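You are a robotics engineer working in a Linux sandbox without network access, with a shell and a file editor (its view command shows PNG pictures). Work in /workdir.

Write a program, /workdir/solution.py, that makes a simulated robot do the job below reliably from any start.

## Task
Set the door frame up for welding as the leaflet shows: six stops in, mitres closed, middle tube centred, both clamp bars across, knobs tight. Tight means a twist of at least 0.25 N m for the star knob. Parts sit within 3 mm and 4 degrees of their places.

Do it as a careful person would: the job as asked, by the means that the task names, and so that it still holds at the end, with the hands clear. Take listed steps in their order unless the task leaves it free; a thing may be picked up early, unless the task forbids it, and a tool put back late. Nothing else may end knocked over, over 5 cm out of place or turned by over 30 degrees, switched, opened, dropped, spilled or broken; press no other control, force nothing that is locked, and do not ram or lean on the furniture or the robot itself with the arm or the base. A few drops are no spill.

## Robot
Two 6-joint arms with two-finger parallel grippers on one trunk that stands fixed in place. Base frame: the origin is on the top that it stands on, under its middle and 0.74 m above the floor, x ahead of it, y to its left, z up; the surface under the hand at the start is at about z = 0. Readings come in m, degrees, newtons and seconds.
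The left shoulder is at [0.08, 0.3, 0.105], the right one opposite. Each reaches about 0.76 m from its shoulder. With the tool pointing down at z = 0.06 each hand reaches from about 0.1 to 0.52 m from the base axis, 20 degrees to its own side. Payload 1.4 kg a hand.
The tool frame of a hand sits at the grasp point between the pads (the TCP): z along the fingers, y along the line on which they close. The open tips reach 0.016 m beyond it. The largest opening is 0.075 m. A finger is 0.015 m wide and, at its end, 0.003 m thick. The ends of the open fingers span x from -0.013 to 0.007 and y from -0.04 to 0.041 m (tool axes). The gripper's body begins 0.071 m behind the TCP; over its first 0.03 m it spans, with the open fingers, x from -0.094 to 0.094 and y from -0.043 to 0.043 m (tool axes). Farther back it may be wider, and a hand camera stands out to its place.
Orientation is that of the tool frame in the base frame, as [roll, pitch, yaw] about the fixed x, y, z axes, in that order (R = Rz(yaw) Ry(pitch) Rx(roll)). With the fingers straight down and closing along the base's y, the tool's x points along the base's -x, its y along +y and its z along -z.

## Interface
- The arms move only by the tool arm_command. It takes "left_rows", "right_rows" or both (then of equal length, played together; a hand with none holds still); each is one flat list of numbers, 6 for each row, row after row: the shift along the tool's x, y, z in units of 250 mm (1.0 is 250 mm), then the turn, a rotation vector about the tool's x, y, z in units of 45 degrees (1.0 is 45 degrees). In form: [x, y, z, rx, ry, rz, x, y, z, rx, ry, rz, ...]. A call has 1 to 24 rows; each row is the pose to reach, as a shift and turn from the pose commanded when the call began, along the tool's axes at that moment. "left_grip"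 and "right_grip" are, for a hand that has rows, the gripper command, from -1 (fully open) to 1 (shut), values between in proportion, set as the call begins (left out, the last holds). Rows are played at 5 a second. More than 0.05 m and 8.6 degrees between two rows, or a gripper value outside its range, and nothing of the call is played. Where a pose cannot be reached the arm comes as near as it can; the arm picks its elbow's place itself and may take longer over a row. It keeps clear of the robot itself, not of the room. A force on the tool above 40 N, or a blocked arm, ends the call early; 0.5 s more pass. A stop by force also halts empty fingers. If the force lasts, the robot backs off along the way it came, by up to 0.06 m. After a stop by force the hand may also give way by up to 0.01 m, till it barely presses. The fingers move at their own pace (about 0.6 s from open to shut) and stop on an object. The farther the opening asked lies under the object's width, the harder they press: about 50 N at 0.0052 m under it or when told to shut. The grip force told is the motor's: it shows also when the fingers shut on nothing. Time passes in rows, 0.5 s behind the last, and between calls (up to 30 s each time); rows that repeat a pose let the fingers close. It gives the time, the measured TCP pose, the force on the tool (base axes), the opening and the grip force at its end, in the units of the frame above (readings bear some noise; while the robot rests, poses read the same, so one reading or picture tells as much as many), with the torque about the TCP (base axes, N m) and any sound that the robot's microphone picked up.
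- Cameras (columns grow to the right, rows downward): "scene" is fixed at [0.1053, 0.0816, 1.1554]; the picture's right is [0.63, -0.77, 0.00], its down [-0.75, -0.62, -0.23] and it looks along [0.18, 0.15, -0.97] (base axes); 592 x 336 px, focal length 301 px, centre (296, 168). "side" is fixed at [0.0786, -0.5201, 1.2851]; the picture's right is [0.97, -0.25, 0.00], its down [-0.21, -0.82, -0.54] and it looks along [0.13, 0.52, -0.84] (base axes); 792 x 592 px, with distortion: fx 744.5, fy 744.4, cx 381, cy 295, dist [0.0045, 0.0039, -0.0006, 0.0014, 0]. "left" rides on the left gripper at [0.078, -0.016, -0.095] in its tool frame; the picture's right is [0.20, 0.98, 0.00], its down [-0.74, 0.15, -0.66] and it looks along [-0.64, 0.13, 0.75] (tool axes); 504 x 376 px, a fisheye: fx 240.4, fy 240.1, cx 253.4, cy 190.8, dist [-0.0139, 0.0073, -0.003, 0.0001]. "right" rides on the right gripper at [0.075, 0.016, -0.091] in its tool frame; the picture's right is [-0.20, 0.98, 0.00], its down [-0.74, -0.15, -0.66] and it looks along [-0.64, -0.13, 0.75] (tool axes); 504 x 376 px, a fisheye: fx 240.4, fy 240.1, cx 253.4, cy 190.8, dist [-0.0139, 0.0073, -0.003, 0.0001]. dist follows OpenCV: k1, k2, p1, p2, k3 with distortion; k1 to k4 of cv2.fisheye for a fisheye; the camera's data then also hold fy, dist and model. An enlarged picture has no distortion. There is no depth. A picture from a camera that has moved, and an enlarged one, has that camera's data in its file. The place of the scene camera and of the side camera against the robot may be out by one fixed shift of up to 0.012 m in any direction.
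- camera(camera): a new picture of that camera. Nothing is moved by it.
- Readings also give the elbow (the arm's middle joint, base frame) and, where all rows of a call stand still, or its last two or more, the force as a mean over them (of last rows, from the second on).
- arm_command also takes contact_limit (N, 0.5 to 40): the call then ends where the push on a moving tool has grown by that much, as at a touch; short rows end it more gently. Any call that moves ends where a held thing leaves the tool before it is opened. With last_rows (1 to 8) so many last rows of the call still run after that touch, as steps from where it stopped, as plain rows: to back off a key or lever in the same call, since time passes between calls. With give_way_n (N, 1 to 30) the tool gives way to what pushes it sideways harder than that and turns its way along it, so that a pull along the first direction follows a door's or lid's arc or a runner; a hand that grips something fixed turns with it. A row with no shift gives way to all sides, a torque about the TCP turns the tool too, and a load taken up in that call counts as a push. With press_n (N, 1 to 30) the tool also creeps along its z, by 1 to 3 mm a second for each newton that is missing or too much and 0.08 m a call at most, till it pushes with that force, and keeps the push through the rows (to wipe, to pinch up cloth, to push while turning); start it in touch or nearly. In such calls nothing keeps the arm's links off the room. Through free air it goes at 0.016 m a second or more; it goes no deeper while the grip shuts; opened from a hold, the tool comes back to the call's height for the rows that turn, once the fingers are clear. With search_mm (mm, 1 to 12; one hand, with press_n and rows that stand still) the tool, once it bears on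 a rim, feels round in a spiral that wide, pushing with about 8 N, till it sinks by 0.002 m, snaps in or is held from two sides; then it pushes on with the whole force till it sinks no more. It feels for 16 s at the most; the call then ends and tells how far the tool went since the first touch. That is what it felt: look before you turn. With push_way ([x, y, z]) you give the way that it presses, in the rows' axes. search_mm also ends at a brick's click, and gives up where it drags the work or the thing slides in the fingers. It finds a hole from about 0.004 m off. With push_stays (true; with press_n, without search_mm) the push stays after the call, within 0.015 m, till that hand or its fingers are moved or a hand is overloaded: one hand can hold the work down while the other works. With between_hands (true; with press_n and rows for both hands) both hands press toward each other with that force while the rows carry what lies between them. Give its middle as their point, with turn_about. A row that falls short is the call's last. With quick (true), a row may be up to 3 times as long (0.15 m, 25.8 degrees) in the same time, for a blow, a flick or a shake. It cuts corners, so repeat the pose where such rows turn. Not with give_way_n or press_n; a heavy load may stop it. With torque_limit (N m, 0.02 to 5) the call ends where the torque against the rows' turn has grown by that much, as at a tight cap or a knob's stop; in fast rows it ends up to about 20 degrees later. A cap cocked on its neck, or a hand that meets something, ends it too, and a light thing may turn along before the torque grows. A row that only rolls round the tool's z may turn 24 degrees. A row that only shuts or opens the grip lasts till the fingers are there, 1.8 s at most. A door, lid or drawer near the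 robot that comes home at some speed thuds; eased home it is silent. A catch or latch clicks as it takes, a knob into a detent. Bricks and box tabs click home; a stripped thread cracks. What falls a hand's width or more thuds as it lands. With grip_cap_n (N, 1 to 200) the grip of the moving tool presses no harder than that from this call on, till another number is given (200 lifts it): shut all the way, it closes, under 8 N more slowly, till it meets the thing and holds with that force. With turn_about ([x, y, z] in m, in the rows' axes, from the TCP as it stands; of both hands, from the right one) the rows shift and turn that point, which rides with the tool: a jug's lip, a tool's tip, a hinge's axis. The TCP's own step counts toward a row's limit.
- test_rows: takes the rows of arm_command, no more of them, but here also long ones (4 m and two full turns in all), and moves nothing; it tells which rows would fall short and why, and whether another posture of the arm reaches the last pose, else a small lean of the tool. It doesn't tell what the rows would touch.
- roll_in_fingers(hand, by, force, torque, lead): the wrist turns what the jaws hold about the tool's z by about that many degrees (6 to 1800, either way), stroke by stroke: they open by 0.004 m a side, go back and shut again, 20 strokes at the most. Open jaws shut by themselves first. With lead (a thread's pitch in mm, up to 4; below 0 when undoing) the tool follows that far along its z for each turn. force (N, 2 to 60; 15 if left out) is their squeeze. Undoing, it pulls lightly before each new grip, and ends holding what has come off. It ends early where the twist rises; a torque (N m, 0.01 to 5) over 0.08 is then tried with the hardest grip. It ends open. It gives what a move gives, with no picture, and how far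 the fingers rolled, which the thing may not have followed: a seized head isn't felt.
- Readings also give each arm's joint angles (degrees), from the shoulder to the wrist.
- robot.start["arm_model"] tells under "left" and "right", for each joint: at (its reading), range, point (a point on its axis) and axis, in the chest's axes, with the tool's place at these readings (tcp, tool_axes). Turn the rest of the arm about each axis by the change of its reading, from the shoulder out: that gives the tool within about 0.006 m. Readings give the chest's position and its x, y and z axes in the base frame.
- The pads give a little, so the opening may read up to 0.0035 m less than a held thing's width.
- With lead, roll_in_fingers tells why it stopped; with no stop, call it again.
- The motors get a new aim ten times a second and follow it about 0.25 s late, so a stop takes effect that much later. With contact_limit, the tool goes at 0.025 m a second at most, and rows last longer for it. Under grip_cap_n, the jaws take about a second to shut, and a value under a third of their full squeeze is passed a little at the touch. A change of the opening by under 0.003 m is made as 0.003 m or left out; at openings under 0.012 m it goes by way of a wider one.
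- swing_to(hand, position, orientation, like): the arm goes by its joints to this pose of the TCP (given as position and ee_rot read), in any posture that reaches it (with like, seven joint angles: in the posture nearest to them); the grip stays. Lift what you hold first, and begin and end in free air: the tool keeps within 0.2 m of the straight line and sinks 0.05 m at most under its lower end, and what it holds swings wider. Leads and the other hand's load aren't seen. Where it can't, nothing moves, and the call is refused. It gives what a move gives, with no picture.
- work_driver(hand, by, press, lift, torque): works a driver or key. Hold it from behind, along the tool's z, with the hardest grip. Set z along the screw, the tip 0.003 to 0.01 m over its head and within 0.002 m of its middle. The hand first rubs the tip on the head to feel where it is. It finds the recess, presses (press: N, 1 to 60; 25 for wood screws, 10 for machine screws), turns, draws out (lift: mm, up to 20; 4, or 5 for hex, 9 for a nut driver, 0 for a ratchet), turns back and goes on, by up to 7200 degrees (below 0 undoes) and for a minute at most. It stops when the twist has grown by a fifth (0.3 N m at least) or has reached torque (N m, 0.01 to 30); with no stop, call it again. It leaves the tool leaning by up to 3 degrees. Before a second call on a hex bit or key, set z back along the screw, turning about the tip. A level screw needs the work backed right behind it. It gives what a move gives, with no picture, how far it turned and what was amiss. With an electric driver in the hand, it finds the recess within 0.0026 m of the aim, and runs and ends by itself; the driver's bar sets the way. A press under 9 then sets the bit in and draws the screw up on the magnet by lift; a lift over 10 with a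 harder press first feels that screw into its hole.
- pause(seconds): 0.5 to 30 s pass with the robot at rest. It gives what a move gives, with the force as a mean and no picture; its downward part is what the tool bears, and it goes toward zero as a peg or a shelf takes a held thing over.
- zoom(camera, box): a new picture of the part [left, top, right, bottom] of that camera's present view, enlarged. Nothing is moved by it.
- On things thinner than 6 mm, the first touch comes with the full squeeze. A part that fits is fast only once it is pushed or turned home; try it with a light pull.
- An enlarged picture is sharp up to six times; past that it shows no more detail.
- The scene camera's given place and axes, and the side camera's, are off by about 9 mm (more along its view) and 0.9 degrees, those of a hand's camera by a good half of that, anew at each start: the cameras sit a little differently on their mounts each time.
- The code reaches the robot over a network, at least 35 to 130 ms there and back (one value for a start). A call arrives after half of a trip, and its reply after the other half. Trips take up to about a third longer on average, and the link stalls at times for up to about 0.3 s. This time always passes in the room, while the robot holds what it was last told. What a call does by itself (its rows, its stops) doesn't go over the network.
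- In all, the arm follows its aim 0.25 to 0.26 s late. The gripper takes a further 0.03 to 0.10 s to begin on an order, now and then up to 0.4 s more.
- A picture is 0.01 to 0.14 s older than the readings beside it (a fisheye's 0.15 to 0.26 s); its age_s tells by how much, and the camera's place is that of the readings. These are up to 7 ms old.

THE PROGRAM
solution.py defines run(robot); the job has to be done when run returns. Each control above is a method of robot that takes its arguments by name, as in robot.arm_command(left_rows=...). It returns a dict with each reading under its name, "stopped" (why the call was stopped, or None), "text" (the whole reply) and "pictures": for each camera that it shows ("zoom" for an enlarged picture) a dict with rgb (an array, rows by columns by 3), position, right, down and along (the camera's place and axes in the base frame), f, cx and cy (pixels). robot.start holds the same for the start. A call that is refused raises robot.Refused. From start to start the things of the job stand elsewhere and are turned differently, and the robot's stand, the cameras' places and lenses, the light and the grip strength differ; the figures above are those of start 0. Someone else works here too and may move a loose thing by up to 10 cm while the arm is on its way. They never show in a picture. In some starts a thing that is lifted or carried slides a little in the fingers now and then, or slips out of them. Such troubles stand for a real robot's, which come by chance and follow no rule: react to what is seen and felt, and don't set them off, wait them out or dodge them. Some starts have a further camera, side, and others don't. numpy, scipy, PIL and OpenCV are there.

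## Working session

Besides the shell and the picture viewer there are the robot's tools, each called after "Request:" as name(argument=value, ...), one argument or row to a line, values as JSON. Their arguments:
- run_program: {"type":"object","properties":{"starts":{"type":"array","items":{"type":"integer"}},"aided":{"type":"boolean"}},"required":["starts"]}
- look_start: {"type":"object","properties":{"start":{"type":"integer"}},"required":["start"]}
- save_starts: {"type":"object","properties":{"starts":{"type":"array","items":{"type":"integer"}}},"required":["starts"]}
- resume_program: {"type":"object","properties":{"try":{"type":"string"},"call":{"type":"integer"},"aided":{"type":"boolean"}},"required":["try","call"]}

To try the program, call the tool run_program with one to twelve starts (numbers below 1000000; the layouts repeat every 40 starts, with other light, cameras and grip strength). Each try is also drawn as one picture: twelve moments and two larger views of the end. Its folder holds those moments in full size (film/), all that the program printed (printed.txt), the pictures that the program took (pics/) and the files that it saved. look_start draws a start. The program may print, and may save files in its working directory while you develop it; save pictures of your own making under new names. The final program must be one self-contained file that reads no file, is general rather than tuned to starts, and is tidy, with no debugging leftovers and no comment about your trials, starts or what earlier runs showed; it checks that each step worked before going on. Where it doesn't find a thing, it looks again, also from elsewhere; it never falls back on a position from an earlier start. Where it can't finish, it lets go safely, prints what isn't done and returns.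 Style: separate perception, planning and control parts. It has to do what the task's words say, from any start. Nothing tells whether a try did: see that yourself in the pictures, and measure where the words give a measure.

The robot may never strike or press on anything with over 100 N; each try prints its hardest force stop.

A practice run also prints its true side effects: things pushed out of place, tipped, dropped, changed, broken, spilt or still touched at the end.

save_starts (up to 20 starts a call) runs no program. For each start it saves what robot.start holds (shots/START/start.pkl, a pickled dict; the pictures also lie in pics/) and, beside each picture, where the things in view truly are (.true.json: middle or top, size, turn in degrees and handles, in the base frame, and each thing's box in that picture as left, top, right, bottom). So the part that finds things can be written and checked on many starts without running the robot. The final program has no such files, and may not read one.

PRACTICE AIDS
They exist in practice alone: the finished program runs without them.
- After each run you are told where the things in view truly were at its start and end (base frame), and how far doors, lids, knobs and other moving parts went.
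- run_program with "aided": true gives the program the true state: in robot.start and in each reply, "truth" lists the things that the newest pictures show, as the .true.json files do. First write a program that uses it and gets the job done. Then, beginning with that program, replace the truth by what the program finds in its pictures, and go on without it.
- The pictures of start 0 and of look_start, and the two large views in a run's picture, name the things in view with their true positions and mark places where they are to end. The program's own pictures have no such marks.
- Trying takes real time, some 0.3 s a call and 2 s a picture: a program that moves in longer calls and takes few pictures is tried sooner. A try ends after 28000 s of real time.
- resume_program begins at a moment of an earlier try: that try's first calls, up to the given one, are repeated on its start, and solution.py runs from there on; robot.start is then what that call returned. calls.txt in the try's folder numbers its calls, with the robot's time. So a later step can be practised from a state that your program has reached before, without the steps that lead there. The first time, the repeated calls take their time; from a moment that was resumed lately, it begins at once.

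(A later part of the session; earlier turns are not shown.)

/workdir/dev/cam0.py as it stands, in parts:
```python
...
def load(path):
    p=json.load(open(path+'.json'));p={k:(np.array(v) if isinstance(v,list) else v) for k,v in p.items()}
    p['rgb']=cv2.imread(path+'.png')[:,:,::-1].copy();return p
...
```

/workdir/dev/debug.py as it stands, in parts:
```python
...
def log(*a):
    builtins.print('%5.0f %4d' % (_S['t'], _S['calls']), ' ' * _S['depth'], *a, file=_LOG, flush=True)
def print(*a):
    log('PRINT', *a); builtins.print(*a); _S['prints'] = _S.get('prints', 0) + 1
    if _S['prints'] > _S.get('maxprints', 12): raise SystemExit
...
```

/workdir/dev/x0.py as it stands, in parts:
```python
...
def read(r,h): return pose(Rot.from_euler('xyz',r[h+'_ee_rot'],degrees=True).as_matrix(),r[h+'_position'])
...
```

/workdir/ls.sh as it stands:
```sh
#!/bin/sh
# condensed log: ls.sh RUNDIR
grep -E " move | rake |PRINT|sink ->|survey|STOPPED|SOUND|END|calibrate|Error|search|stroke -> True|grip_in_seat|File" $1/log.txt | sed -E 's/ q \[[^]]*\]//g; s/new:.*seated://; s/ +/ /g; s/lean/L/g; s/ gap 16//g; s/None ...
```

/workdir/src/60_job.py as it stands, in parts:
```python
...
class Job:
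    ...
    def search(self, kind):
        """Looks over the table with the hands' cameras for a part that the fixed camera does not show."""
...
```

View /workdir/runs/026_start3/film.png

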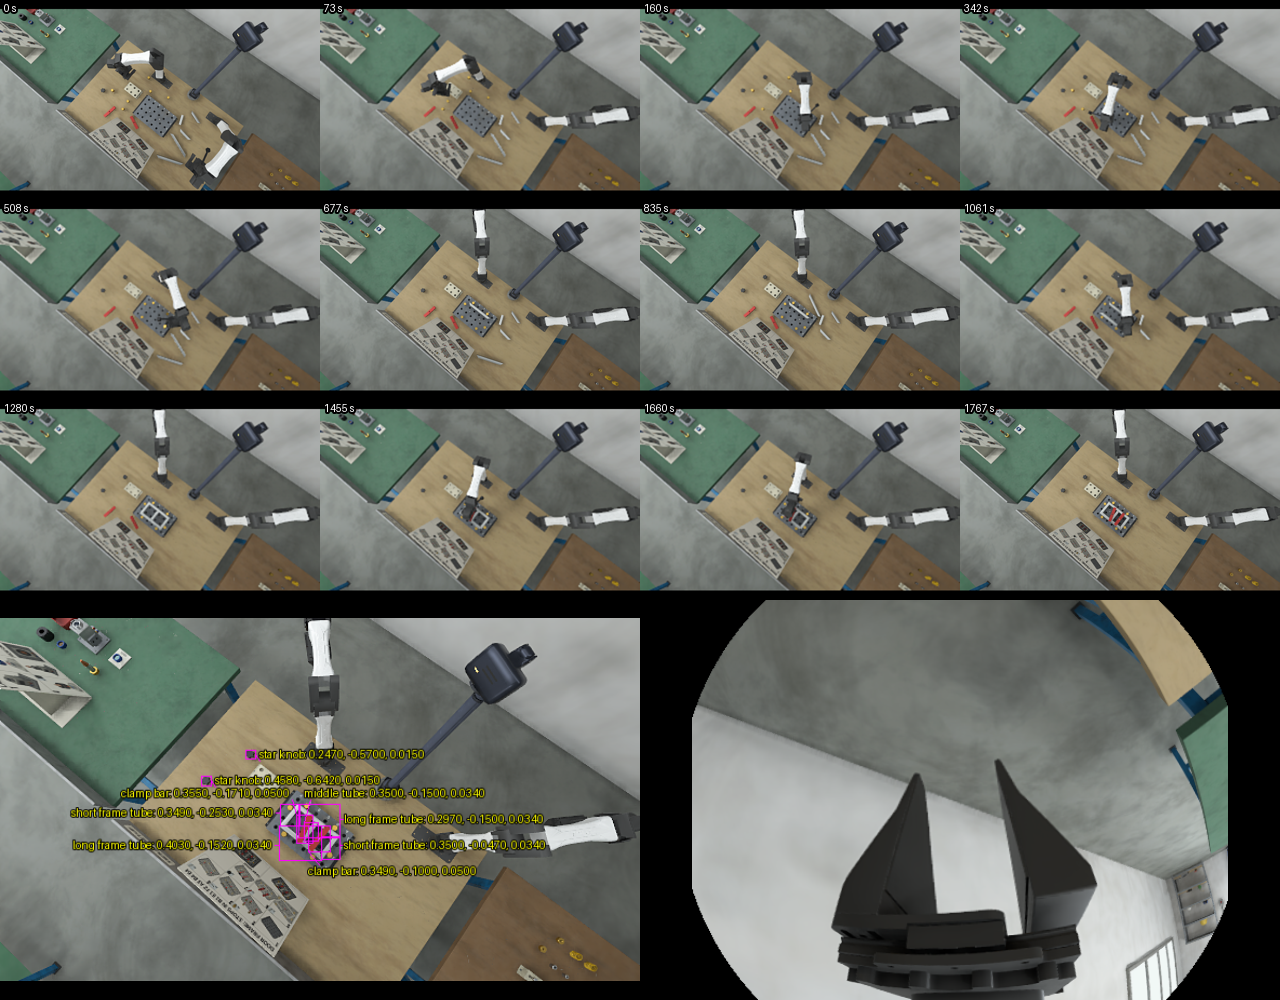

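```bash
cd /workdir && grep -B16 -A8 "passed its limit" runs/026_start28/log.txt | grep -v "seats\|survey" | cut -c1-200 | head -34; for s in 28 7 8 5; do echo == $s; ./ls.sh runs/026_start$s 150 | grep -A100 "short tube" | grep -B100 -m1 "clamp bar" | awk '/sink/{printf "%s ",substr($NF,1,1); next} /survey/{next} {print ""; printf "%s ", $0}' ; echo; done
```

```text
 1255 1051      fit#126 plate share 0.79 moved [ 0.1 -0.4  0.2  0.  -0.1  0. ]
 1263 1058      fit#127 plate share 0.80 moved [-0.9  0.4 -0.  -0.   0.1 -0. ]
 1264 1060      fit#128 plate share 0.81 moved [ 0.4 -0.2 -0.  -0.  -0.1 -0. ]
 1264 1060     settle -> True err [ 0.1  0.3 -0.7 -0.1 -0.4  0.1] F [2.3, -1.3, -1.4]
 1264 1060    guide -> TRUTH right short_tube true-believed [ 0.3 50.4  0.6] yaw -0.1 tool [ 0.3 50.4 -1.4] at [   2.7 -102.4   38.4] lean 5
 1266 1061    move_to -> err [-0.7  0.1 -1.4 -0.1  0.2  0.1] F [0.6, -0.3, 0.9]
 1267 1063      fit#129 plate share 0.79 moved [ 0.5 -0.6 -0.3 -0.1 -0.  -0.1]
 1267 1063     settle -> True err [-0.3  0.5 -0.4 -0.1 -0.   0.1] F [4.2, -0.1, 0.2]
 1267 1063    guide -> TRUTH right short_tube true-believed [ 0.7 50.4  0.4] yaw -0.1 tool [-0.1 50.4 -1.1] at [   2.3 -102.4   31.6] lean 6
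 1269 1064    move_to -> err [ 0.4  0.3  3.8 -0.1 -0.2  0.1] F [0.3, -0.2, 6.1]
 1270 1065    move_to -> err [ 0.5  0.3  9.9 -0.1 -0.3  0.1] F [1.5, 0.3, 11.7]
 1270 1065   sink -> False
 1272 1066   move_to -> err [ 0.2 -0.6  1.2 -0.  -0.1  0. ] F [0.4, 0.8, -3.1]
 1282 1069   move_to -> err [-0.2 -1.8 -1.  -0.6  0.6 -0.3] F [0.9, 0.5, 1.6]
 1282 1069   settle -> True err [-0.2 -1.8 -1.  -0.6  0.6 -0.3] F [0.9, 0.5, 1.6]
 1284 1070   move_to -> err [-0.2 -3.4  8.8 -0.7  0.4 -0.3] F [-1.2, -0.9, 12.8]
 1285 1071    STOPPED stopped in row 1 (right hand): the force on the tool passed its limit at 40 N (the readings are from after the stop); the commanded pose is now the measured one
 1285 1071  PRINT Looking again: stopped in row 1 (right hand): the force on the tool passed its limit at 40 N (the readings are from after the stop); the commanded pose is now the measured one.
 1299 1091  move right short tube None at [ 345. -177.   34.] lean 10 gap 16 q [ 28.   8. 112.  47.  94.  28.] ==> right short tube column A at [ 347. -177.   34.] lean 10 gap 16 q [ 28.   8. 112.  47
 1299 1091   grip_in_seat 
 1305 1092    set_opening -> 36.0 w 36.4
 1313 1095    fit#130 plate share 0.79 moved [ 1.2  2.9 -1.   1.  -0.1 -0.1]
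 1314 1096    move_to -> err [ 0.5  0.7  1.   0.  -0.2  0.1] F [0.1, -0.3, 1.0]
 1314 1096    settle -> True err [ 0.5  0.7  1.   0.  -0.2  0.1] F [0.1, -0.3, 1.0]
== 28

 834 689 move right short tube  [308. -1. 10.] L 10 ==> right short tube column A at [ 347. -177. 34.] L 10 F T 
 970 809 move right short tube  [ 346. -177. 34.] L 10 ==> right short tube column A at [ 347. -177. 34.] L 10 
 970 809 grip_in_seat  
 1030 863 move left short tube  [ 145. -106. 10.] L 0 ==> left short tube  [180. -20. 10.] L 0 
 1076 893 move right short tube  [184. -19. 10.] L 0 ==> right short tube column F at [ 345. -380. 34.] L 0 F F F F F F F F 
 1285 1071 STOPPED stopped in row 1 (right hand): the force on the tool passed its limit at 40 N (the readings are from after the stop); the commanded 
 1285 1071 PRINT Looking again: stopped in row 1 (right hand): the force on the tool passed its limit at 40 N (the readings are from after the stop);  
 1299 1091 move right short tube  [ 345. -177. 34.] L 10 ==> right short tube column A at [ 347. -177. 34.] L 10 
 1299 1091 grip_in_seat  
 1362 1145 move right short tube  [184. -29. 10.] L 10 ==> right short tube column F at [ 345. -380. 34.] L 10 F F F F F F F F 
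 1565 1323 PRINT Looking again: a short tube does not go into its place. 
 1580 1339 move right short tube  [185. -37. 10.] L 0 ==> right short tube column F at [ 345. -380. 34.] L 0 F F F F F F F F 
 1809 1536 PRINT Looking again: a short tube does not go into its place. 
 1823 1552 move right short tube  [185. -43. 10.] L 10 ==> right short tube column F at [ 345. -380. 34.] L 10 F F F F T 
 1995 1701 move right middle tube  [254. 153. 10.] L 10 ==> right middle tube the middle at [ 346. -278. 34.] L 10 F 
 2058 1735 PRINT Looking again: a middle tube has slid too far in the fingers. 
 2073 1751 move right middle tube  [256. 146. 10.] L 20 ==> right middle tube the middle at [ 346. -278. 34.] L 20 T 
 2139 1803 move right clamp bar  [ 499. -477. 6.] L 0 ==> right clamp bar the left stud at [ 347. -228. 50.] L 0 
== 7

 706 582 move left short tube  [316. 457. 10.] L 0 ==> left short tube column F at [337. 52. 34.] L 0 F F F 
 891 733 PRINT Looking again: a short tube has slid too far in the fingers. 
 901 749 move left short tube  [316. 457. 10.] L 10 ==> left short tube column A at [338. 256. 34.] L 10 T 
 960 805 move left short tube  [160. 423. 10.] L 10 ==> left short tube column F at [337. 52. 34.] L 10 F F F F F F 
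 1240 1043 PRINT Looking again: a short tube has slid too far in the fingers. 
 1249 1059 move left short tube  [160. 419. 10.] L 0 ==> left short tube column F at [337. 52. 34.] L 0 
 1258 1063 PRINT Looking again: a short tube is not where it was seen. 
 1267 1083 move left short tube  [158. 420. 10.] L 10 ==> left short tube column F at [337. 52. 34.] L 10 T 
 1346 1155 move left middle tube  [302. 650. 10.] L 0 ==> left middle tube the middle at [337. 154. 34.] L 0 T 
 1396 1200 move left clamp bar  [444. -70. 6.] L 20 ==> left clamp bar the left stud at [338. 204. 50.] L 20 
== 8

 881 703 move right short tube  [186. 123. 10.] L 0 ==> right short tube column F at [ 372. -123. 34.] L 0 F F F T 
 1078 874 move right long tube  [320. -22. 34.] L 0 ==> right long tube row 1 at [318. -21. 34.] L 0 
 1078 874 grip_in_seat  
 1133 923 move left short tube  [363. 248. 10.] L 0 ==> left short tube  [340. 440. 10.] L 0 
 1172 952 move right short tube  [ 373. -123. 34.] L 0 ==> right short tube column F at [ 372. -123. 34.] L 0 
 1172 952 grip_in_seat  
 1205 983 move left short tube  [343. 438. 10.] L 10 ==> left short tube column A at [369. 81. 34.] L 10 F F F 
 1330 1077 PRINT Looking again: a short tube has slid too far in the fingers. 
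 1339 1093 move left short tube  [346. 436. 10.] L 10 ==> left short tube column A at [369. 81. 34.] L 10 T 
 1415 1160 move left middle tube  [217. 247. 10.] L 10 ==> left middle tube the middle at [371. -21. 34.] L 10 T 
 1489 1220 move right clamp bar  [ 459. -317. 6.] L 0 ==> right clamp bar the right stud at [372. -71. 50.] L 0 
== 5

 791 645 move left short tube  [285. 578. 10.] L 0 ==> left short tube column F at [341. 159. 34.] L 0 T 
 856 706 move left short tube  [204. 420. 10.] L 10 ==> left short tube column A at [344. 363. 34.] L 10 F F 
 942 777 PRINT Looking again: a short tube has slid too far in the fingers. 
 950 793 move left short tube  [204. 419. 10.] L 10 ==> left short tube column A at [344. 363. 34.] L 10 T 
 1004 846 move left middle tube  [251. 695. 10.] L 0 ==> left middle tube the middle at [343. 261. 34.] L 0 F T 
 1074 906 move right clamp bar  [451. -70. 6.] L 10 ==> right clamp bar  [160. -60. 6.] L 10 
```

```bash
cd /workdir && ls runs/026_start28/pics | sed -n 200,204p; ls runs/026_start28 | grep -v "ck_\|sheet"; grep "survey" runs/026_start28/log.txt | sed 's/new:.*seated://' | sed -n 8,22p | cut -c1-170; python3 -c "
import json;print(json.load(open('shots/28/pics/000_scene.true.json'))[6] if 0 else open('shots/28/pics/000_scene.true.json').read()[:700])"
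```

```text
1136_zoom.png
1137_zoom.json
1137_zoom.png
1138_zoom.json
1138_zoom.png
calls.txt
film
film.png
log.txt
moves.pkl
pics
printed.txt
solution.py
  556  453  survey -> n=15  lon(52.4 6.3 0.1|6.3)
  605  498  survey -> n=15  lon(51.6 -0.4 0.3|1.5)
  657  547  survey -> n=15  lon(52.2 0.4 0.5|1.3)
  779  640  survey -> n=15  lon(-50.6 1.4 -0.2|2.7) lon(52.2 0.3 0.6|1.3)
  834  689  survey -> n=15  lon(-51.9 -0.2 0.0|0.7) lon(52.2 0.4 0.5|1.3)
  970  809  survey -> n=15  lon(-52.4 -0.7 0.5|1.2) lon(51.9 -0.1 -0.8|2.0) sho(-1.4 101.4 0.3|1.6)
 1030  863  survey -> n=15  lon(-52.4 -0.6 0.5|1.1) lon(51.9 -0.1 -0.8|2.0) sho(-1.1 102.0 -0.0|1.1)
 1076  893  survey -> n=15  lon(-52.4 -0.5 0.5|1.1) lon(51.9 0.1 -0.9|2.1) sho(-1.1 102.0 -0.0|1.1)
 1299 1091  survey -> n=15  lon(-52.4 -0.5 0.5|1.1) lon(51.7 -0.0 -0.6|1.9) sho(-1.7 101.9 0.0|1.7)
 1362 1145  survey -> n=15  lon(-52.4 -0.8 0.4|1.2) lon(52.0 -0.3 -0.9|2.1) sho(0.3 101.8 0.8|0.8)
 1580 1339  survey -> n=15  lon(-52.4 -0.8 0.4|1.2) lon(51.9 -0.3 -0.5|1.4) sho(-0.9 101.7 0.6|1.1)
 1823 1552  survey -> n=15  lon(-52.1 -0.8 -0.2|1.1) lon(51.7 -0.2 -0.2|1.3) sho(0.2 101.8 0.6|0.6)
 1995 1701  survey -> n=15  lon(-52.6 -0.3 -0.5|1.0) lon(52.1 -0.2 0.1|0.7) sho(-0.0 102.1 0.3|0.4) sho(-0.2 -102.9 -0.2|1.1)
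 2073 1751  survey -> n=15  lon(-52.6 -0.3 -0.5|1.0) lon(52.1 0.6 0.1|0.8) sho(-0.1 102.1 0.3|0.4) sho(-0.1 -102.9 -0.2|1.1)
 2139 1803  survey -> n=15  lon(-52.8 -0.5 -0.4|1.0) lon(52.1 0.6 0.1|0.8) sho(-0.4 102.0 0.3|0.5) mid(-0.6 -0.2 -0.0|0.6) sho(-0.2 -102.9 -0.1|1.1)
{"time_s": 0.0, "things": [{"name": "round stop", "centre": [0.12, -0.482, 0.021], "size": [0.024, 0.024, 0.041], "yaw": -79.0, "tilt": 0, "foot_top_z": [0.0, 0.041]}, {"name": "round stop", "centre": [0.234, -0.513, 0.021], "size": [0.024, 0.024, 0.041], "yaw": 44.0, "tilt": 0, "foot_top_z": [0.0, 0.041]}, {"name": "round stop", "centre": [0.208, -0.291, 0.021], "size": [0.024, 0.024, 0.041], "yaw": 55.0, "tilt": 0, "foot_top_z": [0.0, 0.041], "box": [315, 157, 322, 165]}, {"name": "round stop", "centre": [0.053, -0.517, 0.021], "size": [0.024, 0.024, 0.041], "yaw": -13.0, "tilt": 0, "foot_top_z": [0.0, 0.041], "box": [381, 201, 390, 208]}, {"name": "round stop", "centre": [0.201, -0.371, 0
```

```bash
cd /workdir && for s in 35 9; do grep -B9 "missed a star" runs/026_start$s/log.txt | grep -v "seats\|survey" | cut -c1-150; done; grep -B12 "plate does not" runs/026_start9/log.txt | grep -v "seats\|survey" | cut -c1-220; grep -B12 "missed a short" runs/026_start0/log.txt | grep -v "seats\|survey" | cut -c1-220; grep -h "star knob the" runs/026_start35/log.txt | sed 's/.*==>//'
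```

```text
 1614 1265   stroke -> False angle 77 twist 0.05 w 39.1
 1615 1266   set_opening -> 54.0 w 54.0
 1622 1272   settle -> False err [-5.3  9.3  9.2  1.8 14.  15.4] F [0.5, -0.4, 0.2]
 1624 1273   set_opening -> 0.0 w 35.6
 1631 1276   stroke -> False angle 58 twist 0.16 w 35.5
 1633 1277   set_opening -> 54.0 w 54.5
 1640 1283   settle -> False err [-19.2   7.3  -5.   -0.4  15.7  -2.6] F [-1.5, -0.1, -0.9]
 1642 1284   set_opening -> 0.0 w 0.0
 1643 1285   set_opening -> 52.0 w 52.4
 1643 1285  PRINT Looking again: the fingers missed a star knob.
--
 1759 1359   stroke -> False angle 116 twist 0.09 w 37.4
 1760 1360   set_opening -> 54.0 w 53.5
 1770 1366   settle -> False err [ 1.2  5.2 11.6  0.4  7.8 15.8] F [-1.3, -1.3, 0.1]
 1772 1367   set_opening -> 0.0 w 38.5
 1782 1370   stroke -> False angle 115 twist 0.05 w 38.3
 1784 1371   set_opening -> 54.0 w 54.4
 1794 1377   settle -> False err [ 1.1  2.3 13.7 -0.7  7.9 15.7] F [-0.6, -0.1, 0.3]
 1796 1378   set_opening -> 0.0 w 0.0
 1798 1379   set_opening -> 52.0 w 51.7
 1798 1379  PRINT Looking again: the fingers missed a star knob.
 1676 1353   stroke -> False angle 114 twist 0.12 w 37.1
 1678 1354   set_opening -> 54.0 w 53.9
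 1688 1360   settle -> False err [-2.8  0.2  4.8 -1.1  6.8 19. ] F [-1.1, -0.2, -0.4]
 1689 1361   set_opening -> 0.0 w 38.9
 1697 1364   stroke -> False angle 74 twist 0.05 w 38.9
 1698 1365   set_opening -> 54.0 w 53.9
 1706 1371   settle -> False err [-12.6  17.8   6.2  -0.1   8.   24.2] F [-1.0, -1.0, -0.6]
 1708 1372   set_opening -> 0.0 w 0.0
 1710 1373   set_opening -> 52.0 w 51.9
 1710 1373  PRINT Looking again: the fingers missed a star knob.
  551  434   fit#37 long tube share 0.71 moved [-1.8  1.3 -3.2  0.   0.   0.1]
  552  435   move_to -> err [-0.8 -4.  -0.3 -0.4 -0.  -0.5] F [4.1, -1.2, -0.3]
  555  437   settle -> True err [-1.1 -1.3  0.1 -0.1  0.1 -0.4] F [2.3, -1.6, -0.1]
  556  438   move_to -> err [ 0.7 -1.7  2.7 -0.2 -0.5 -0.3] F [0.2, -0.4, 2.0]
  558  439   settle -> True err [ 0.8 -0.5  0.3 -0.1 -0.2 -0.1] F [0.6, 0.1, 1.5]
  559  440   set_opening -> 0.0 w 19.4
  565  443   fit#38 long tube share 0.68 moved [ 0.2  0.1  0.2  0.3 -0.3 -0.4]
  565  444   fit#39 plate share 0.15 moved [-0.1 -1.   2.5  0.5  0.1  0.3]
  571  446   move_to -> err [-0.4  0.6 -0.6  0.2  0.1 -0.3] F [0.6, -0.2, -0.3]
  571  446   settle -> True err [-0.4  0.6 -0.6  0.2  0.1 -0.3] F [0.6, -0.2, -0.3]
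  573  447   move_to -> err [-0.4  0.5  2.4  0.2  0.1 -0.1] F [0.7, 0.0, 3.4]
  575  448   set_opening -> 36.0 w 35.4
  575  448  PRINT Looking again: the plate does not show.
  921  762   set_opening -> 36.0 w 36.4
  931  778  move left short tube None at [165. 443.  10.] lean 0 gap 16 q [-52.  -8. 137.  52.  93.  -0.] ==> left short tube None at [160.  80.  10.] lean 0 gap 16 q [ 79.   2. 128.  52.  93. -73.]
  936  779   set_opening -> 36.0 w 36.4
  941  782   fit#70 short tube share 0.75 moved [-3.4  4.3  0.3  0.   0.  -0.5]
  943  783   move_to -> err [ 1.  -0.6 -0.3  0.  -0.1 -0.2] F [1.2, -1.2, 1.1]
  943  783   settle -> True err [ 1.  -0.6 -0.3  0.  -0.1 -0.2] F [1.2, -1.2, 1.1]
  944  784   move_to -> err [ 0.4 -1.5 16.8 -0.1  0.  -0.2] F [0.7, 0.2, 1.8]
  952  792   settle -> False err [-16.9 -22.9  35.6  -6.7   4.1   0.5] F [-0.1, 0.3, 0.3]
  953  793   set_opening -> 0.0 w 0.0
  955  794   set_opening -> 36.0 w 35.9
  955  794  PRINT Looking again: the fingers missed a short tube.
 right star knob the right stud at [ 331. -205.   71.] lean 0 gap 16 q [ 26.   9. 104.  69.  89. -96.]
 right star knob the right stud at [ 331. -205.   71.] lean 0 gap 16 q [ 26.   9. 104.  69.  89. -96.]
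 right star knob the right stud at [ 331. -205.   71.] lean 0 gap 16 q [ 26.   9. 104.  69.  89. -96.]
 right star knob the left stud at [ 332. -105.   71.] lean 10 gap 16 q [ 34.  20.  89.  64.  85. -27.]
```

```bash
cd /workdir && cat > tmp/sk.py <<'E'
import glob,re,collections,sys
out=collections.defaultdict(list)
for f in sorted(glob.glob('runs/%s_start*/log.txt'%sys.argv[1])):
    kind=None;z=None
    for l in open(f):
        m=re.search(r' move (left|right) (\w+)',l)
        if m: kind=m[2]
        if re.search(r'sink $',l.rstrip('\n')): z=[]
        m=re.search(r'move_to -> err \[([^\]]*)\] F \[([^\]]*)\]',l)
        if m and z is not None: z.append(round(float(m[1].split()[2])))
        m=re.search(r'sink -> (\w+)',l)
        if m: out[kind,m[1]].append(z);z=None
for k,v in sorted(out.items()): print(k,len(v),' '.join(','.join(map(str,z[1:])) for z in v[:45]))
E
python3 tmp/sk.py 026
```

```text
('clamp', 'False') 15 1,10 2,10 0,10 0,9 0,10 -1,9 -1,9 0,10 1,9 1,10 0,10 1,9 -1,10 8,22 8,22
('clamp', 'True') 17 -1,0 -2,-2 0,0 0,1 0,0 0,0 1,0 0,0 -1,-1 -1,-1 -1,-1 1,1 -2,-2 -1,-1 0,-1 0,0 -1,1
('long', 'True') 19 -3,-2 -1,-1 -3,-1 -1,0 -1,-2 -5,-2 -8,1 -4,-2 -2,1 -5,-3 -6,0 -1,-1 -2,0 -2,-2 -2,0 1,-1 -3,-3 -3,-1 -5,0
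('middle', 'False') 4 6,16 4,14 5,16 6,19
('middle', 'True') 9 -1,0 0,1 0,0 0,1 0,0 -1,0 1,0 2,0 1,1
('short', 'False') 53 0,4,11 -1,4,6,7 0,5,11 0,4,10 0,4,10 0,5,10 0,4,10 0,5,11 0,3,10 -1,4,10 0,5,10 0,4,10 0,4,11 0,4,10 -2,4,10 -1,5,10 -1,3,7,8 -1,4,11 0,6,11 0,4,10 -1,5,11 0,4,10 -1,5,10 0,5,11 -2,3,8,11 0,5,9,14 -1,4,10 -2,4,10 -1,4,8,8 0,4,11 0,6,11 0,4,8,10 0,4,10 0,3,8,11 0,2,8,11 0,2,7,10 1,4,11 0,5,11 0,1,8,14 0,-1,6,11 -1,2,7,11 0,1,9,14 0,4,9 -1,5,8,12 0,6,10
('short', 'True') 18 0,0,0,0 -1,0,-1,-1 -2,-1,0,0 -1,-1,-2,-1 -2,0,-2,1 -1,3,7,1 -1,-1,-1,-1 -1,0,0,0 0,1,0,0 0,-1,-2,1 -2,-1,-2,-1 0,-2,-1,0 -1,0,0,0 0,0,0,0 -1,-2,0,-1 -1,-1,0,-1 -1,1,2,1 1,0,0,0
('star', 'False') 1 6
('star', 'True') 16 2 3 2 3 1 2 3 3 3 3 2 2 2 3 3 4
('stop', 'False') 3 15 7 7
('stop', 'True') 65 4 4 5 4 4 6 5 4 4 4 7 6 6 5 5 5 4 4 4 4 4 4 4 5 5 5 5 5 5 5 5 5 5 5 4 5 5 5 5 6 5 6 5 5 4
```

```bash
cd /workdir && wc -l src/*.py dev/*.py && cat src/00_head.py src/05_shape.py src/10_things.py
```

```text
    99 src/00_head.py
   114 src/05_shape.py
   133 src/10_things.py
   138 src/20_kin.py
    76 src/25_world.py
   100 src/30_view.py
   123 src/31_fit.py
   102 src/32_plate.py
   192 src/34_survey.py
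   327 src/40_plan.py
   263 src/50_control.py
   346 src/60_job.py
    11 dev/bias.py
    23 dev/cam0.py
   155 dev/debug.py
    41 dev/dims.py
    17 dev/e1.py
    32 dev/e2.py
    21 dev/e3.py
    11 dev/e4.py
    33 dev/e5.py
    26 dev/e6.py
    59 dev/e7.py
    26 dev/e8.py
    33 dev/k1.py
    42 dev/kin.py
    36 dev/kin2.py
    10 dev/kin3.py
    28 dev/kin4.py
    34 dev/kin5.py
    20 dev/kin6.py
    16 dev/lib.py
    14 dev/n1.py
    27 dev/n1a.py
    26 dev/n1b.py
    17 dev/n1c.py
    18 dev/n2.py
    12 dev/n2a.py
   159 dev/old_control.py
    27 dev/pl.py
    24 dev/reg.py
    23 dev/rl.py
    26 dev/tdims.py
    30 dev/tfit.py
    53 dev/tplan.py
    22 dev/tsurvey.py
    37 dev/x0.py
    24 dev/x1.py
    77 dev/x2.py
  3303 total
"""Sets a door frame up on a welding plate: stops, frame tubes, middle tube, clamp bars, knobs.

Lengths are in metres, joint angles in degrees, poses are 4 x 4 matrices in the base frame.
The parts of this file: geometry, models of the things and of the robot, perception,
planning, control, and the job that puts them to use.
"""
import collections
import contextlib
import functools
import itertools

import cv2
import numpy as np
from scipy.ndimage import gaussian_filter1d, grey_dilation
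from scipy.spatial import ConvexHull
from scipy.spatial.transform import Rotation

MM = 0.001
X, Y, Z = np.eye(3)


class Trouble(Exception):
    """A step did not work; the job looks again and tries anew."""


# ======================================================================================
# Geometry
# ======================================================================================

def pose(position=(0, 0, 0), rotation=np.eye(3)):
    """Pose, or stack of poses, from positions and rotation matrices."""
    position = np.asarray(position, float)
    out = np.zeros(np.broadcast_shapes(position.shape[:-1], rotation.shape[:-2]) + (4, 4))
    out[..., :3, :3], out[..., :3, 3], out[..., 3, 3] = rotation, position, 1
    return out


def turn(axis, degrees):
    """Pose, or stack of poses, that turns about a unit axis through the origin."""
    angle = np.radians(np.asarray(degrees, float))[..., None, None]
    cross = np.cross(np.eye(3), axis)
    return pose(rotation=np.eye(3) + np.sin(angle) * cross + (1 - np.cos(angle)) * cross @ cross)


def inverse(T):
    back = np.swapaxes(T[..., :3, :3], -1, -2)
    return pose(-(back @ T[..., :3, 3:])[..., 0], back)


def apply(T, points):
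    """Points (n x 3) carried by a pose, or by each of a stack of poses."""
    return points @ np.swapaxes(T[..., :3, :3], -1, -2) + T[..., None, :3, 3]


def small_move(step):
    """Pose from a shift and a rotation vector in radians."""
    return pose(step[:3], cv2.Rodrigues(np.array(step[3:6], float))[0])


def as_step(T):
    """Shift and rotation vector of a pose, or of a stack of poses."""
    return np.concatenate([T[..., :3, 3], Rotation.from_matrix(T[..., :3, :3]).as_rotvec()], -1)


def raised(T, height):
    return pose(np.multiply.outer(height, Z)) @ T


def norm(vectors):
    return np.linalg.norm(vectors, axis=-1)


def unit(vectors):
    return vectors / (norm(vectors)[..., None] + 1e-12)


def heading(vector):
    return np.degrees(np.arctan2(vector[..., 1], vector[..., 0]))


def angle_between(a, b):
    return np.degrees(np.arccos(np.clip((unit(a) * unit(b)).sum(-1), -1, 1)))


def ring(radius, count=32):
    angle = np.arange(count) * 2 * np.pi / count
    return radius * np.stack([np.cos(angle), np.sin(angle)], 1)


def at_height(outline, z):
    outline = np.asarray(outline, float)
    return np.concatenate([outline, np.full(outline.shape[:-1] + (1,), z)], -1)


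def lattice(*ranges):
    """All combinations of the given values, one to a row."""
    return np.stack(np.meshgrid(*ranges, indexing='ij'), -1).reshape(-1, len(ranges)).astype(float)


def oblong(x_from, x_to, y_from, y_to):
    return np.array([[x_from, y_from], [x_to, y_from], [x_to, y_to], [x_from, y_to]], float)


class Solid:
    """The convex hull of some points."""

    def __init__(self, points):
        hull = ConvexHull(points.reshape(-1, 3))
        self.corners, self.triangles = hull.points[hull.vertices], hull.points[hull.simplices]
        self.low, self.high = hull.min_bound, hull.max_bound
        box = np.c_[np.r_[-np.eye(3), np.eye(3)], np.r_[self.low, -self.high]]
        self.planes = np.unique(np.r_[hull.equations, box].round(6), axis=0)

    def distance(self, points):
        """How far points lie outside, at least; negative inside."""
        return (points @ self.planes[:, :3].T + self.planes[:, 3]).max(-1)

    def hides(self, eye, points):
        """Whether the sight lines to the points cut through more than the skin."""
        ways = unit(eye - points)
        outside = points @ self.planes[:, :3].T + self.planes[:, 3]
        slope = ways @ self.planes[:, :3].T + 1e-9
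        enter = np.where(slope < 0, -outside / slope, 0).max(1)
        leave = np.where(slope > 0, -outside / slope, 1e3).min(1)
        return np.minimum(leave, norm(eye - points)) - np.maximum(enter, 0) > 2.5 * MM


def loft(*levels):
    """Outlines (anticlockwise; clockwise for a hole), each with its height, in millimetres."""
    return np.array([at_height(outline, z) for outline, z in levels]) * MM


def edge_marks(rings):
    """Marks along the edges of a loft: for each its place, its direction and the two faces' normals."""
    following = np.roll(rings, -1, 1)
    sides = unit(np.cross(following[:-1] - rings[1:], following[1:] - rings[:-1]))
    caps = unit(np.cross(rings, following).sum(1))[[0, -1]]
    caps *= np.sign(caps @ (rings[-1] - rings[0]).mean(0))[:, None] * [[-1], [1]]
    faces = np.concatenate([[0 * sides[0] + caps[0]], sides, [0 * sides[0] + caps[1]]])
    level_edges = np.stack([rings, following, faces[:-1], faces[1:]], 2)
    upright_edges = np.stack([rings[:-1], rings[1:], np.roll(sides, 1, 1), sides], 2)
    marks = []
    for start, end, one, other in np.concatenate([level_edges, upright_edges]).reshape(-1, 4, 3):
        count = max(int(1.6 * (norm(end - start) / (2 * MM)) ** 0.7), 1)
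        marks += [[start + (end - start) * (i + 0.5) / count, unit(end - start), one, other] for i in range(count)]
    return np.array(marks)


class Shape:
    """A rigid thing made of lofts, with holes that only show as edges."""

    def __init__(self, *lofts, holes=()):
        self.solids, self.lofts = [Solid(rings) for rings in lofts], [*lofts, *holes]
        self.corners = np.concatenate([solid.corners for solid in self.solids])
        self.reach = norm(self.corners).max()

    def marks(self):
        return np.concatenate([edge_marks(rings) for rings in self.lofts])

    def skin(self):
        """Points all over the surface, about 6 mm apart."""
        points = [self.corners]
        for triangle in np.concatenate([solid.triangles for solid in self.solids]):
            count = int(norm(triangle - np.roll(triangle, 1, 0)).max() / (4 * MM)) + 1
            shares = lattice(range(count + 1), range(count + 1)) / count
            shares = shares[shares.sum(1) <= 1]
            points.append(triangle[0] + shares @ (triangle[1:] - triangle[0]))
        points = np.concatenate(points)
        return np.r_[self.corners, points[np.unique((points / (6 * MM)).round(), axis=0, return_index=True)[1]]]

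    def edges_seen_from(self, eye):
        """The marks on outlines and on sharp creases that face an eye."""
        facing = (self.marks[:, 2:] * unit(eye - self.marks[:, :1])).sum(-1)
        outline = facing.prod(1) < 0
        crease = (facing > 0.15).all(1) & (angle_between(self.marks[:, 2], self.marks[:, 3]) > 35)
        return self.marks[outline | crease, :2]


class Body:
    """A shape at a pose."""

    def __init__(self, shape, at):
        self.shape, self.pose = shape, at

    @property
    def position(self):
        return self.pose[:3, 3]

    @property
    def corners(self):
        return apply(self.pose, self.shape.corners)

    def may_hide(self, eye, other):
        line = other.position - eye
        closest = eye + line * np.clip((self.position - eye) @ line / (line @ line), 0, 1)
        return norm(closest - self.position) < self.shape.reach + other.shape.reach

    def hides(self, eye, points):
        local = apply(inverse(self.pose), np.r_[[eye], points])
        return np.any([solid.hides(local[0], local[1:]) for solid in self.shape.solids], 0)

    def distance(self, points, limit):
        """How far points lie outside, up to a limit."""
        local = apply(inverse(self.pose), points)
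        out = np.full(len(points), limit)
        for solid in self.shape.solids:
            near = ((local > solid.low - limit) & (local < solid.high + limit)).all(1)
            out[near] = np.minimum(out[near], solid.distance(local[near]))
        return out


# ======================================================================================
# Models of the things
# ======================================================================================

def block(x_from, x_to, y_from, y_to, z_from, z_to):
    outline = oblong(x_from, x_to, y_from, y_to)
    return loft((outline, z_from), (outline, z_to))


def lathe(*profile, at=(0, 0), count=32):
    """A round loft from radii, each with its height."""
    return loft(*((ring(radius, count) + at, z) for radius, z in profile))


def bore(*profile, at=(0, 0)):
    return lathe(*profile, at=at, count=16)[:, ::-1]


def tube(length, mitre, rounding=2, wall=1):
    """A square tube with rounded corners along x; its long side faces +y."""
    def ends(section):
        half = length / 2 - mitre * (10 - section[:, 0]) / 20
        return np.array([np.c_[-half, section], np.c_[half, section]]) * MM

    arcs = np.roll(ring(rounding, 8), 4, 0)
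    inner = 10 - rounding
    outside = [corner + arcs[(2 * i + j) % 8] for i, corner in enumerate(oblong(-inner, inner, -inner, inner)) for j in range(3)]
    return Shape(ends(np.array(outside)), holes=[ends(oblong(wall - 10, 10 - wall, wall - 10, 10 - wall)[::-1])])


def star_knob():
    star = ring(1, 48) * (17.8 + 2.2 * np.cos(np.arange(48) * np.pi / 4))[:, None]
    return Shape(lathe((9, -14.5), (9, 1.5)), loft((star, 1.5), (star, 13.2), (0.93 * star, 14.5)))


# The plate's frame lies in the middle of its top: x from row 1 to row 4, y from column F to A.
PLATE_TOP = 0.024
HOLE_NAMES = [column + row for column in 'ABCDEF' for row in '1234']
HOLES = at_height(lattice(2.5 - np.arange(6), np.arange(4) - 1.5)[:, ::-1] * 0.05, 0)
STUDS, STUD_TOP = np.array([[0, 0.05, 0], [0, -0.05, 0]]), 0.0445
PLATE = Shape(block(-105, 105, -155, 155, -17, 0), block(-100, 100, -169, 169, -24, -17),
              holes=[bore((8.1, -17), (8.1, -1), (9.1, 0), at=hole[:2] / MM) for hole in HOLES])
STUD = Shape(lathe((3.8, 0), (3.8, 43.5), (3, STUD_TOP / MM), count=16))
RACK_TOP = 0.023
RACK_HOLES = at_height(lattice([-0.024, 0.024], [-0.045, 0, 0.045]), 0)
RACK = Shape(block(-42, 42, -64, 64, -19, 0), block(-42, 42, -76, 76, -23, -19),
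             holes=[bore((8.5, -15), (8.5, 0), at=hole[:2] / MM) for hole in RACK_HOLES])
# The leaflet's frame lies in the middle of its board's lower edge, x pointing under the board.
LEAFLET = Shape(loft((oblong(0, 140, -210, 210), 0), (oblong(132, 140, -210, 210), 265)),
                loft((oblong(100, 193, -150, 150), 0), (oblong(100, 140, -150, 150), 230)))
WALL = Shape(block(0, 20, -1000, 1000, 0, 125))

STOP_SHAPE = Shape(lathe((6.5, -20.5), (8, -19), (8, -5.5)), lathe((12, -5.5), (12, 18), (9.5, 20.5)))
BAR_SHAPE = Shape(block(-60, 60, -12, 12, -6, 6), holes=[bore((5.75, -6), (4.75, -5), (4.75, 5), (5.75, 6))])


TOOL_DOWN = turn(Y, 180)


def spins(count):
    return turn(Z, np.arange(count) * 360 / count)


def resting(shape, tilt):
    """The pose of a shape that rests on the level 0 with a given tilt."""
    return raised(tilt, -apply(tilt, shape.corners)[:, 2].min())


class Kind:
    """What is known of one kind of loose part. Its frame lies in its middle, z up as it is used.

    patch   length and width of its coloured patch seen from above
    rests   the ways it can lie, each with the turns to try when it is looked for; the usual way first
    twins   turns that leave its look the same
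    grasps  poses of the tool in its frame, with the jaws' width and the cost of each
    stages  its way into its seat: shifts along its y, each with a height
    slack   how closely it has to keep to that way below the first stage
    leeway  how far its ends may lie from their places
    stroke  how far the tool has to be able to turn it in its seat
    """
    PAD = 8 * MM    # from the TCP on to the middle of the pads' ends

    def __init__(self, name, shape, colour, patch, rests, twins, sides, leans, backs, stages, slack, leeway,
                 alongs=(0,), height=0, stroke=0):
        self.name, self.shape, self.colour, self.patch = name, shape, colour, np.array(patch) * MM
        self.rests = [(resting(shape, tilt), np.array(turns)) for tilt, turns in rests]
        self.twins, self.stroke = spins(twins), stroke
        self.stages, self.slack, self.leeway = np.insert(stages, 0, 0, 1) * MM, slack * MM, leeway * MM
        side, lean, back, along = lattice(range(len(sides)), leans, backs, alongs).T
        yaw, width = np.array(sides, float)[side.astype(int)].T
        self.grasps = (pose(np.c_[along, 0 * along, height + 0 * along] * MM) @ turn(Z, yaw) @ TOOL_DOWN
                       @ turn(Y, lean) @ pose(-np.outer(self.PAD + back * MM, Z)))
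        self.widths = width * MM
        self.costs = (along / 30) ** 2 + 0.1 * (back - min(backs)) + 0.1 * (width - width.min())


KNOB_STROKE, KNOB_PROBE = 120, 6    # degrees of one stroke, and of the further turn that feels whether it is tight
KNOB_OPENING = 0.054                # the jaws turn back round the star at this opening
UPRIGHT, ALL_ROUND = np.eye(4), range(0, 360, 30)
BOTH_WAYS, LEANS = ((0, 20), (180, 20)), (-30, -20, -10, 0, 10, 20, 30, 38, 45)
MITRED_RESTS = ((UPRIGHT, (0, 180)), (turn(X, -90), (0,)), (turn(X, 90), (0,)))
STOP = Kind('stop', STOP_SHAPE, 'brass', (24, 24),
            ((UPRIGHT, (0,)), (turn(Y, 90), ALL_ROUND), (turn(Y, 180), (0,))),
            24, ((0, 24),), range(-180, 180, 5), (0, 3), ((0, 17), (0, -4)), 4, 2, height=6.5)
LONG_TUBE = Kind('long tube', tube(224, 20), 'steel', (204, 20), MITRED_RESTS,
                 1, BOTH_WAYS, LEANS, (1, 5), ((-2, 29), (-1.5, 9), (0, 1.5)), 0.5, 1.2, (-40, -20, 0, 20, 40))
SHORT_TUBE = Kind('short tube', tube(124, 20), 'steel', (104, 20), MITRED_RESTS,
                  1, BOTH_WAYS, LEANS, (1, 5), ((0.8, 29), (1, 22), (1, 15), (1, 8), (0, 1.5)), 0.6, 1.5, (-24, -12, 0, 12, 24))
MIDDLE_TUBE = Kind('middle tube', tube(84, 0), 'steel', (84, 20), ((UPRIGHT, (0,)),),
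                   2, BOTH_WAYS[:1], LEANS, (1, 5), ((0, 23), (0, 15), (0, 1.5)), 0.9, 1.7, (-20, -10, 0, 10, 20))
BAR = Kind('clamp bar', BAR_SHAPE, 'red', (120, 24), ((UPRIGHT, (0,)), (turn(X, 90), (0,))),
           2, ((0, 24),), LEANS, (4.5, 7.5), ((0, 27), (0, 15), (0, 1)), 3, 2.2, (-45, -30, -15, 0, 15, 30, 45))
KNOB = Kind('star knob', star_knob(), 'dark', (34, 34),
            ((UPRIGHT, (0, 20, 40)), (turn(Y, 61) @ turn(Z, 30), ALL_ROUND), (turn(Y, 180), (0, 20, 40))),
            6, ((0, 36), (30, 40)), range(-180, 180, 10), (0, 3), ((0, 15), (0, 4)), 4, 3, height=8,
            stroke=KNOB_STROKE + KNOB_PROBE)


def seat(x, y, z, yaw=0):
    return pose(np.array([x, y, z]) * MM) @ turn(Z, yaw)


# The leaflet's steps in their order: each kind with its seats in the plate's frame.
STEPS = (
    (STOP, {name: pose(HOLES[HOLE_NAMES.index(name)] + 5.5 * MM * Z) for name in ('B1', 'E1', 'F2', 'A3', 'B4', 'E4')}),
    (LONG_TUBE, {'row 4': seat(52.6, 0, 10, -90), 'row 1': seat(-52.6, 0, 10, 90)}),
    (SHORT_TUBE, {'column A': seat(0, 101.9, 10), 'column F': seat(0, -101.9, 10, 180)}),
    (MIDDLE_TUBE, {'the middle': seat(0, 0, 10)}),
    (BAR, {'the left stud': seat(0, 50, 26), 'the right stud': seat(0, -50, 26)}),
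    (KNOB, {'the left stud': seat(0, 50, 46.5), 'the right stud': seat(0, -50, 46.5)}),
)
```

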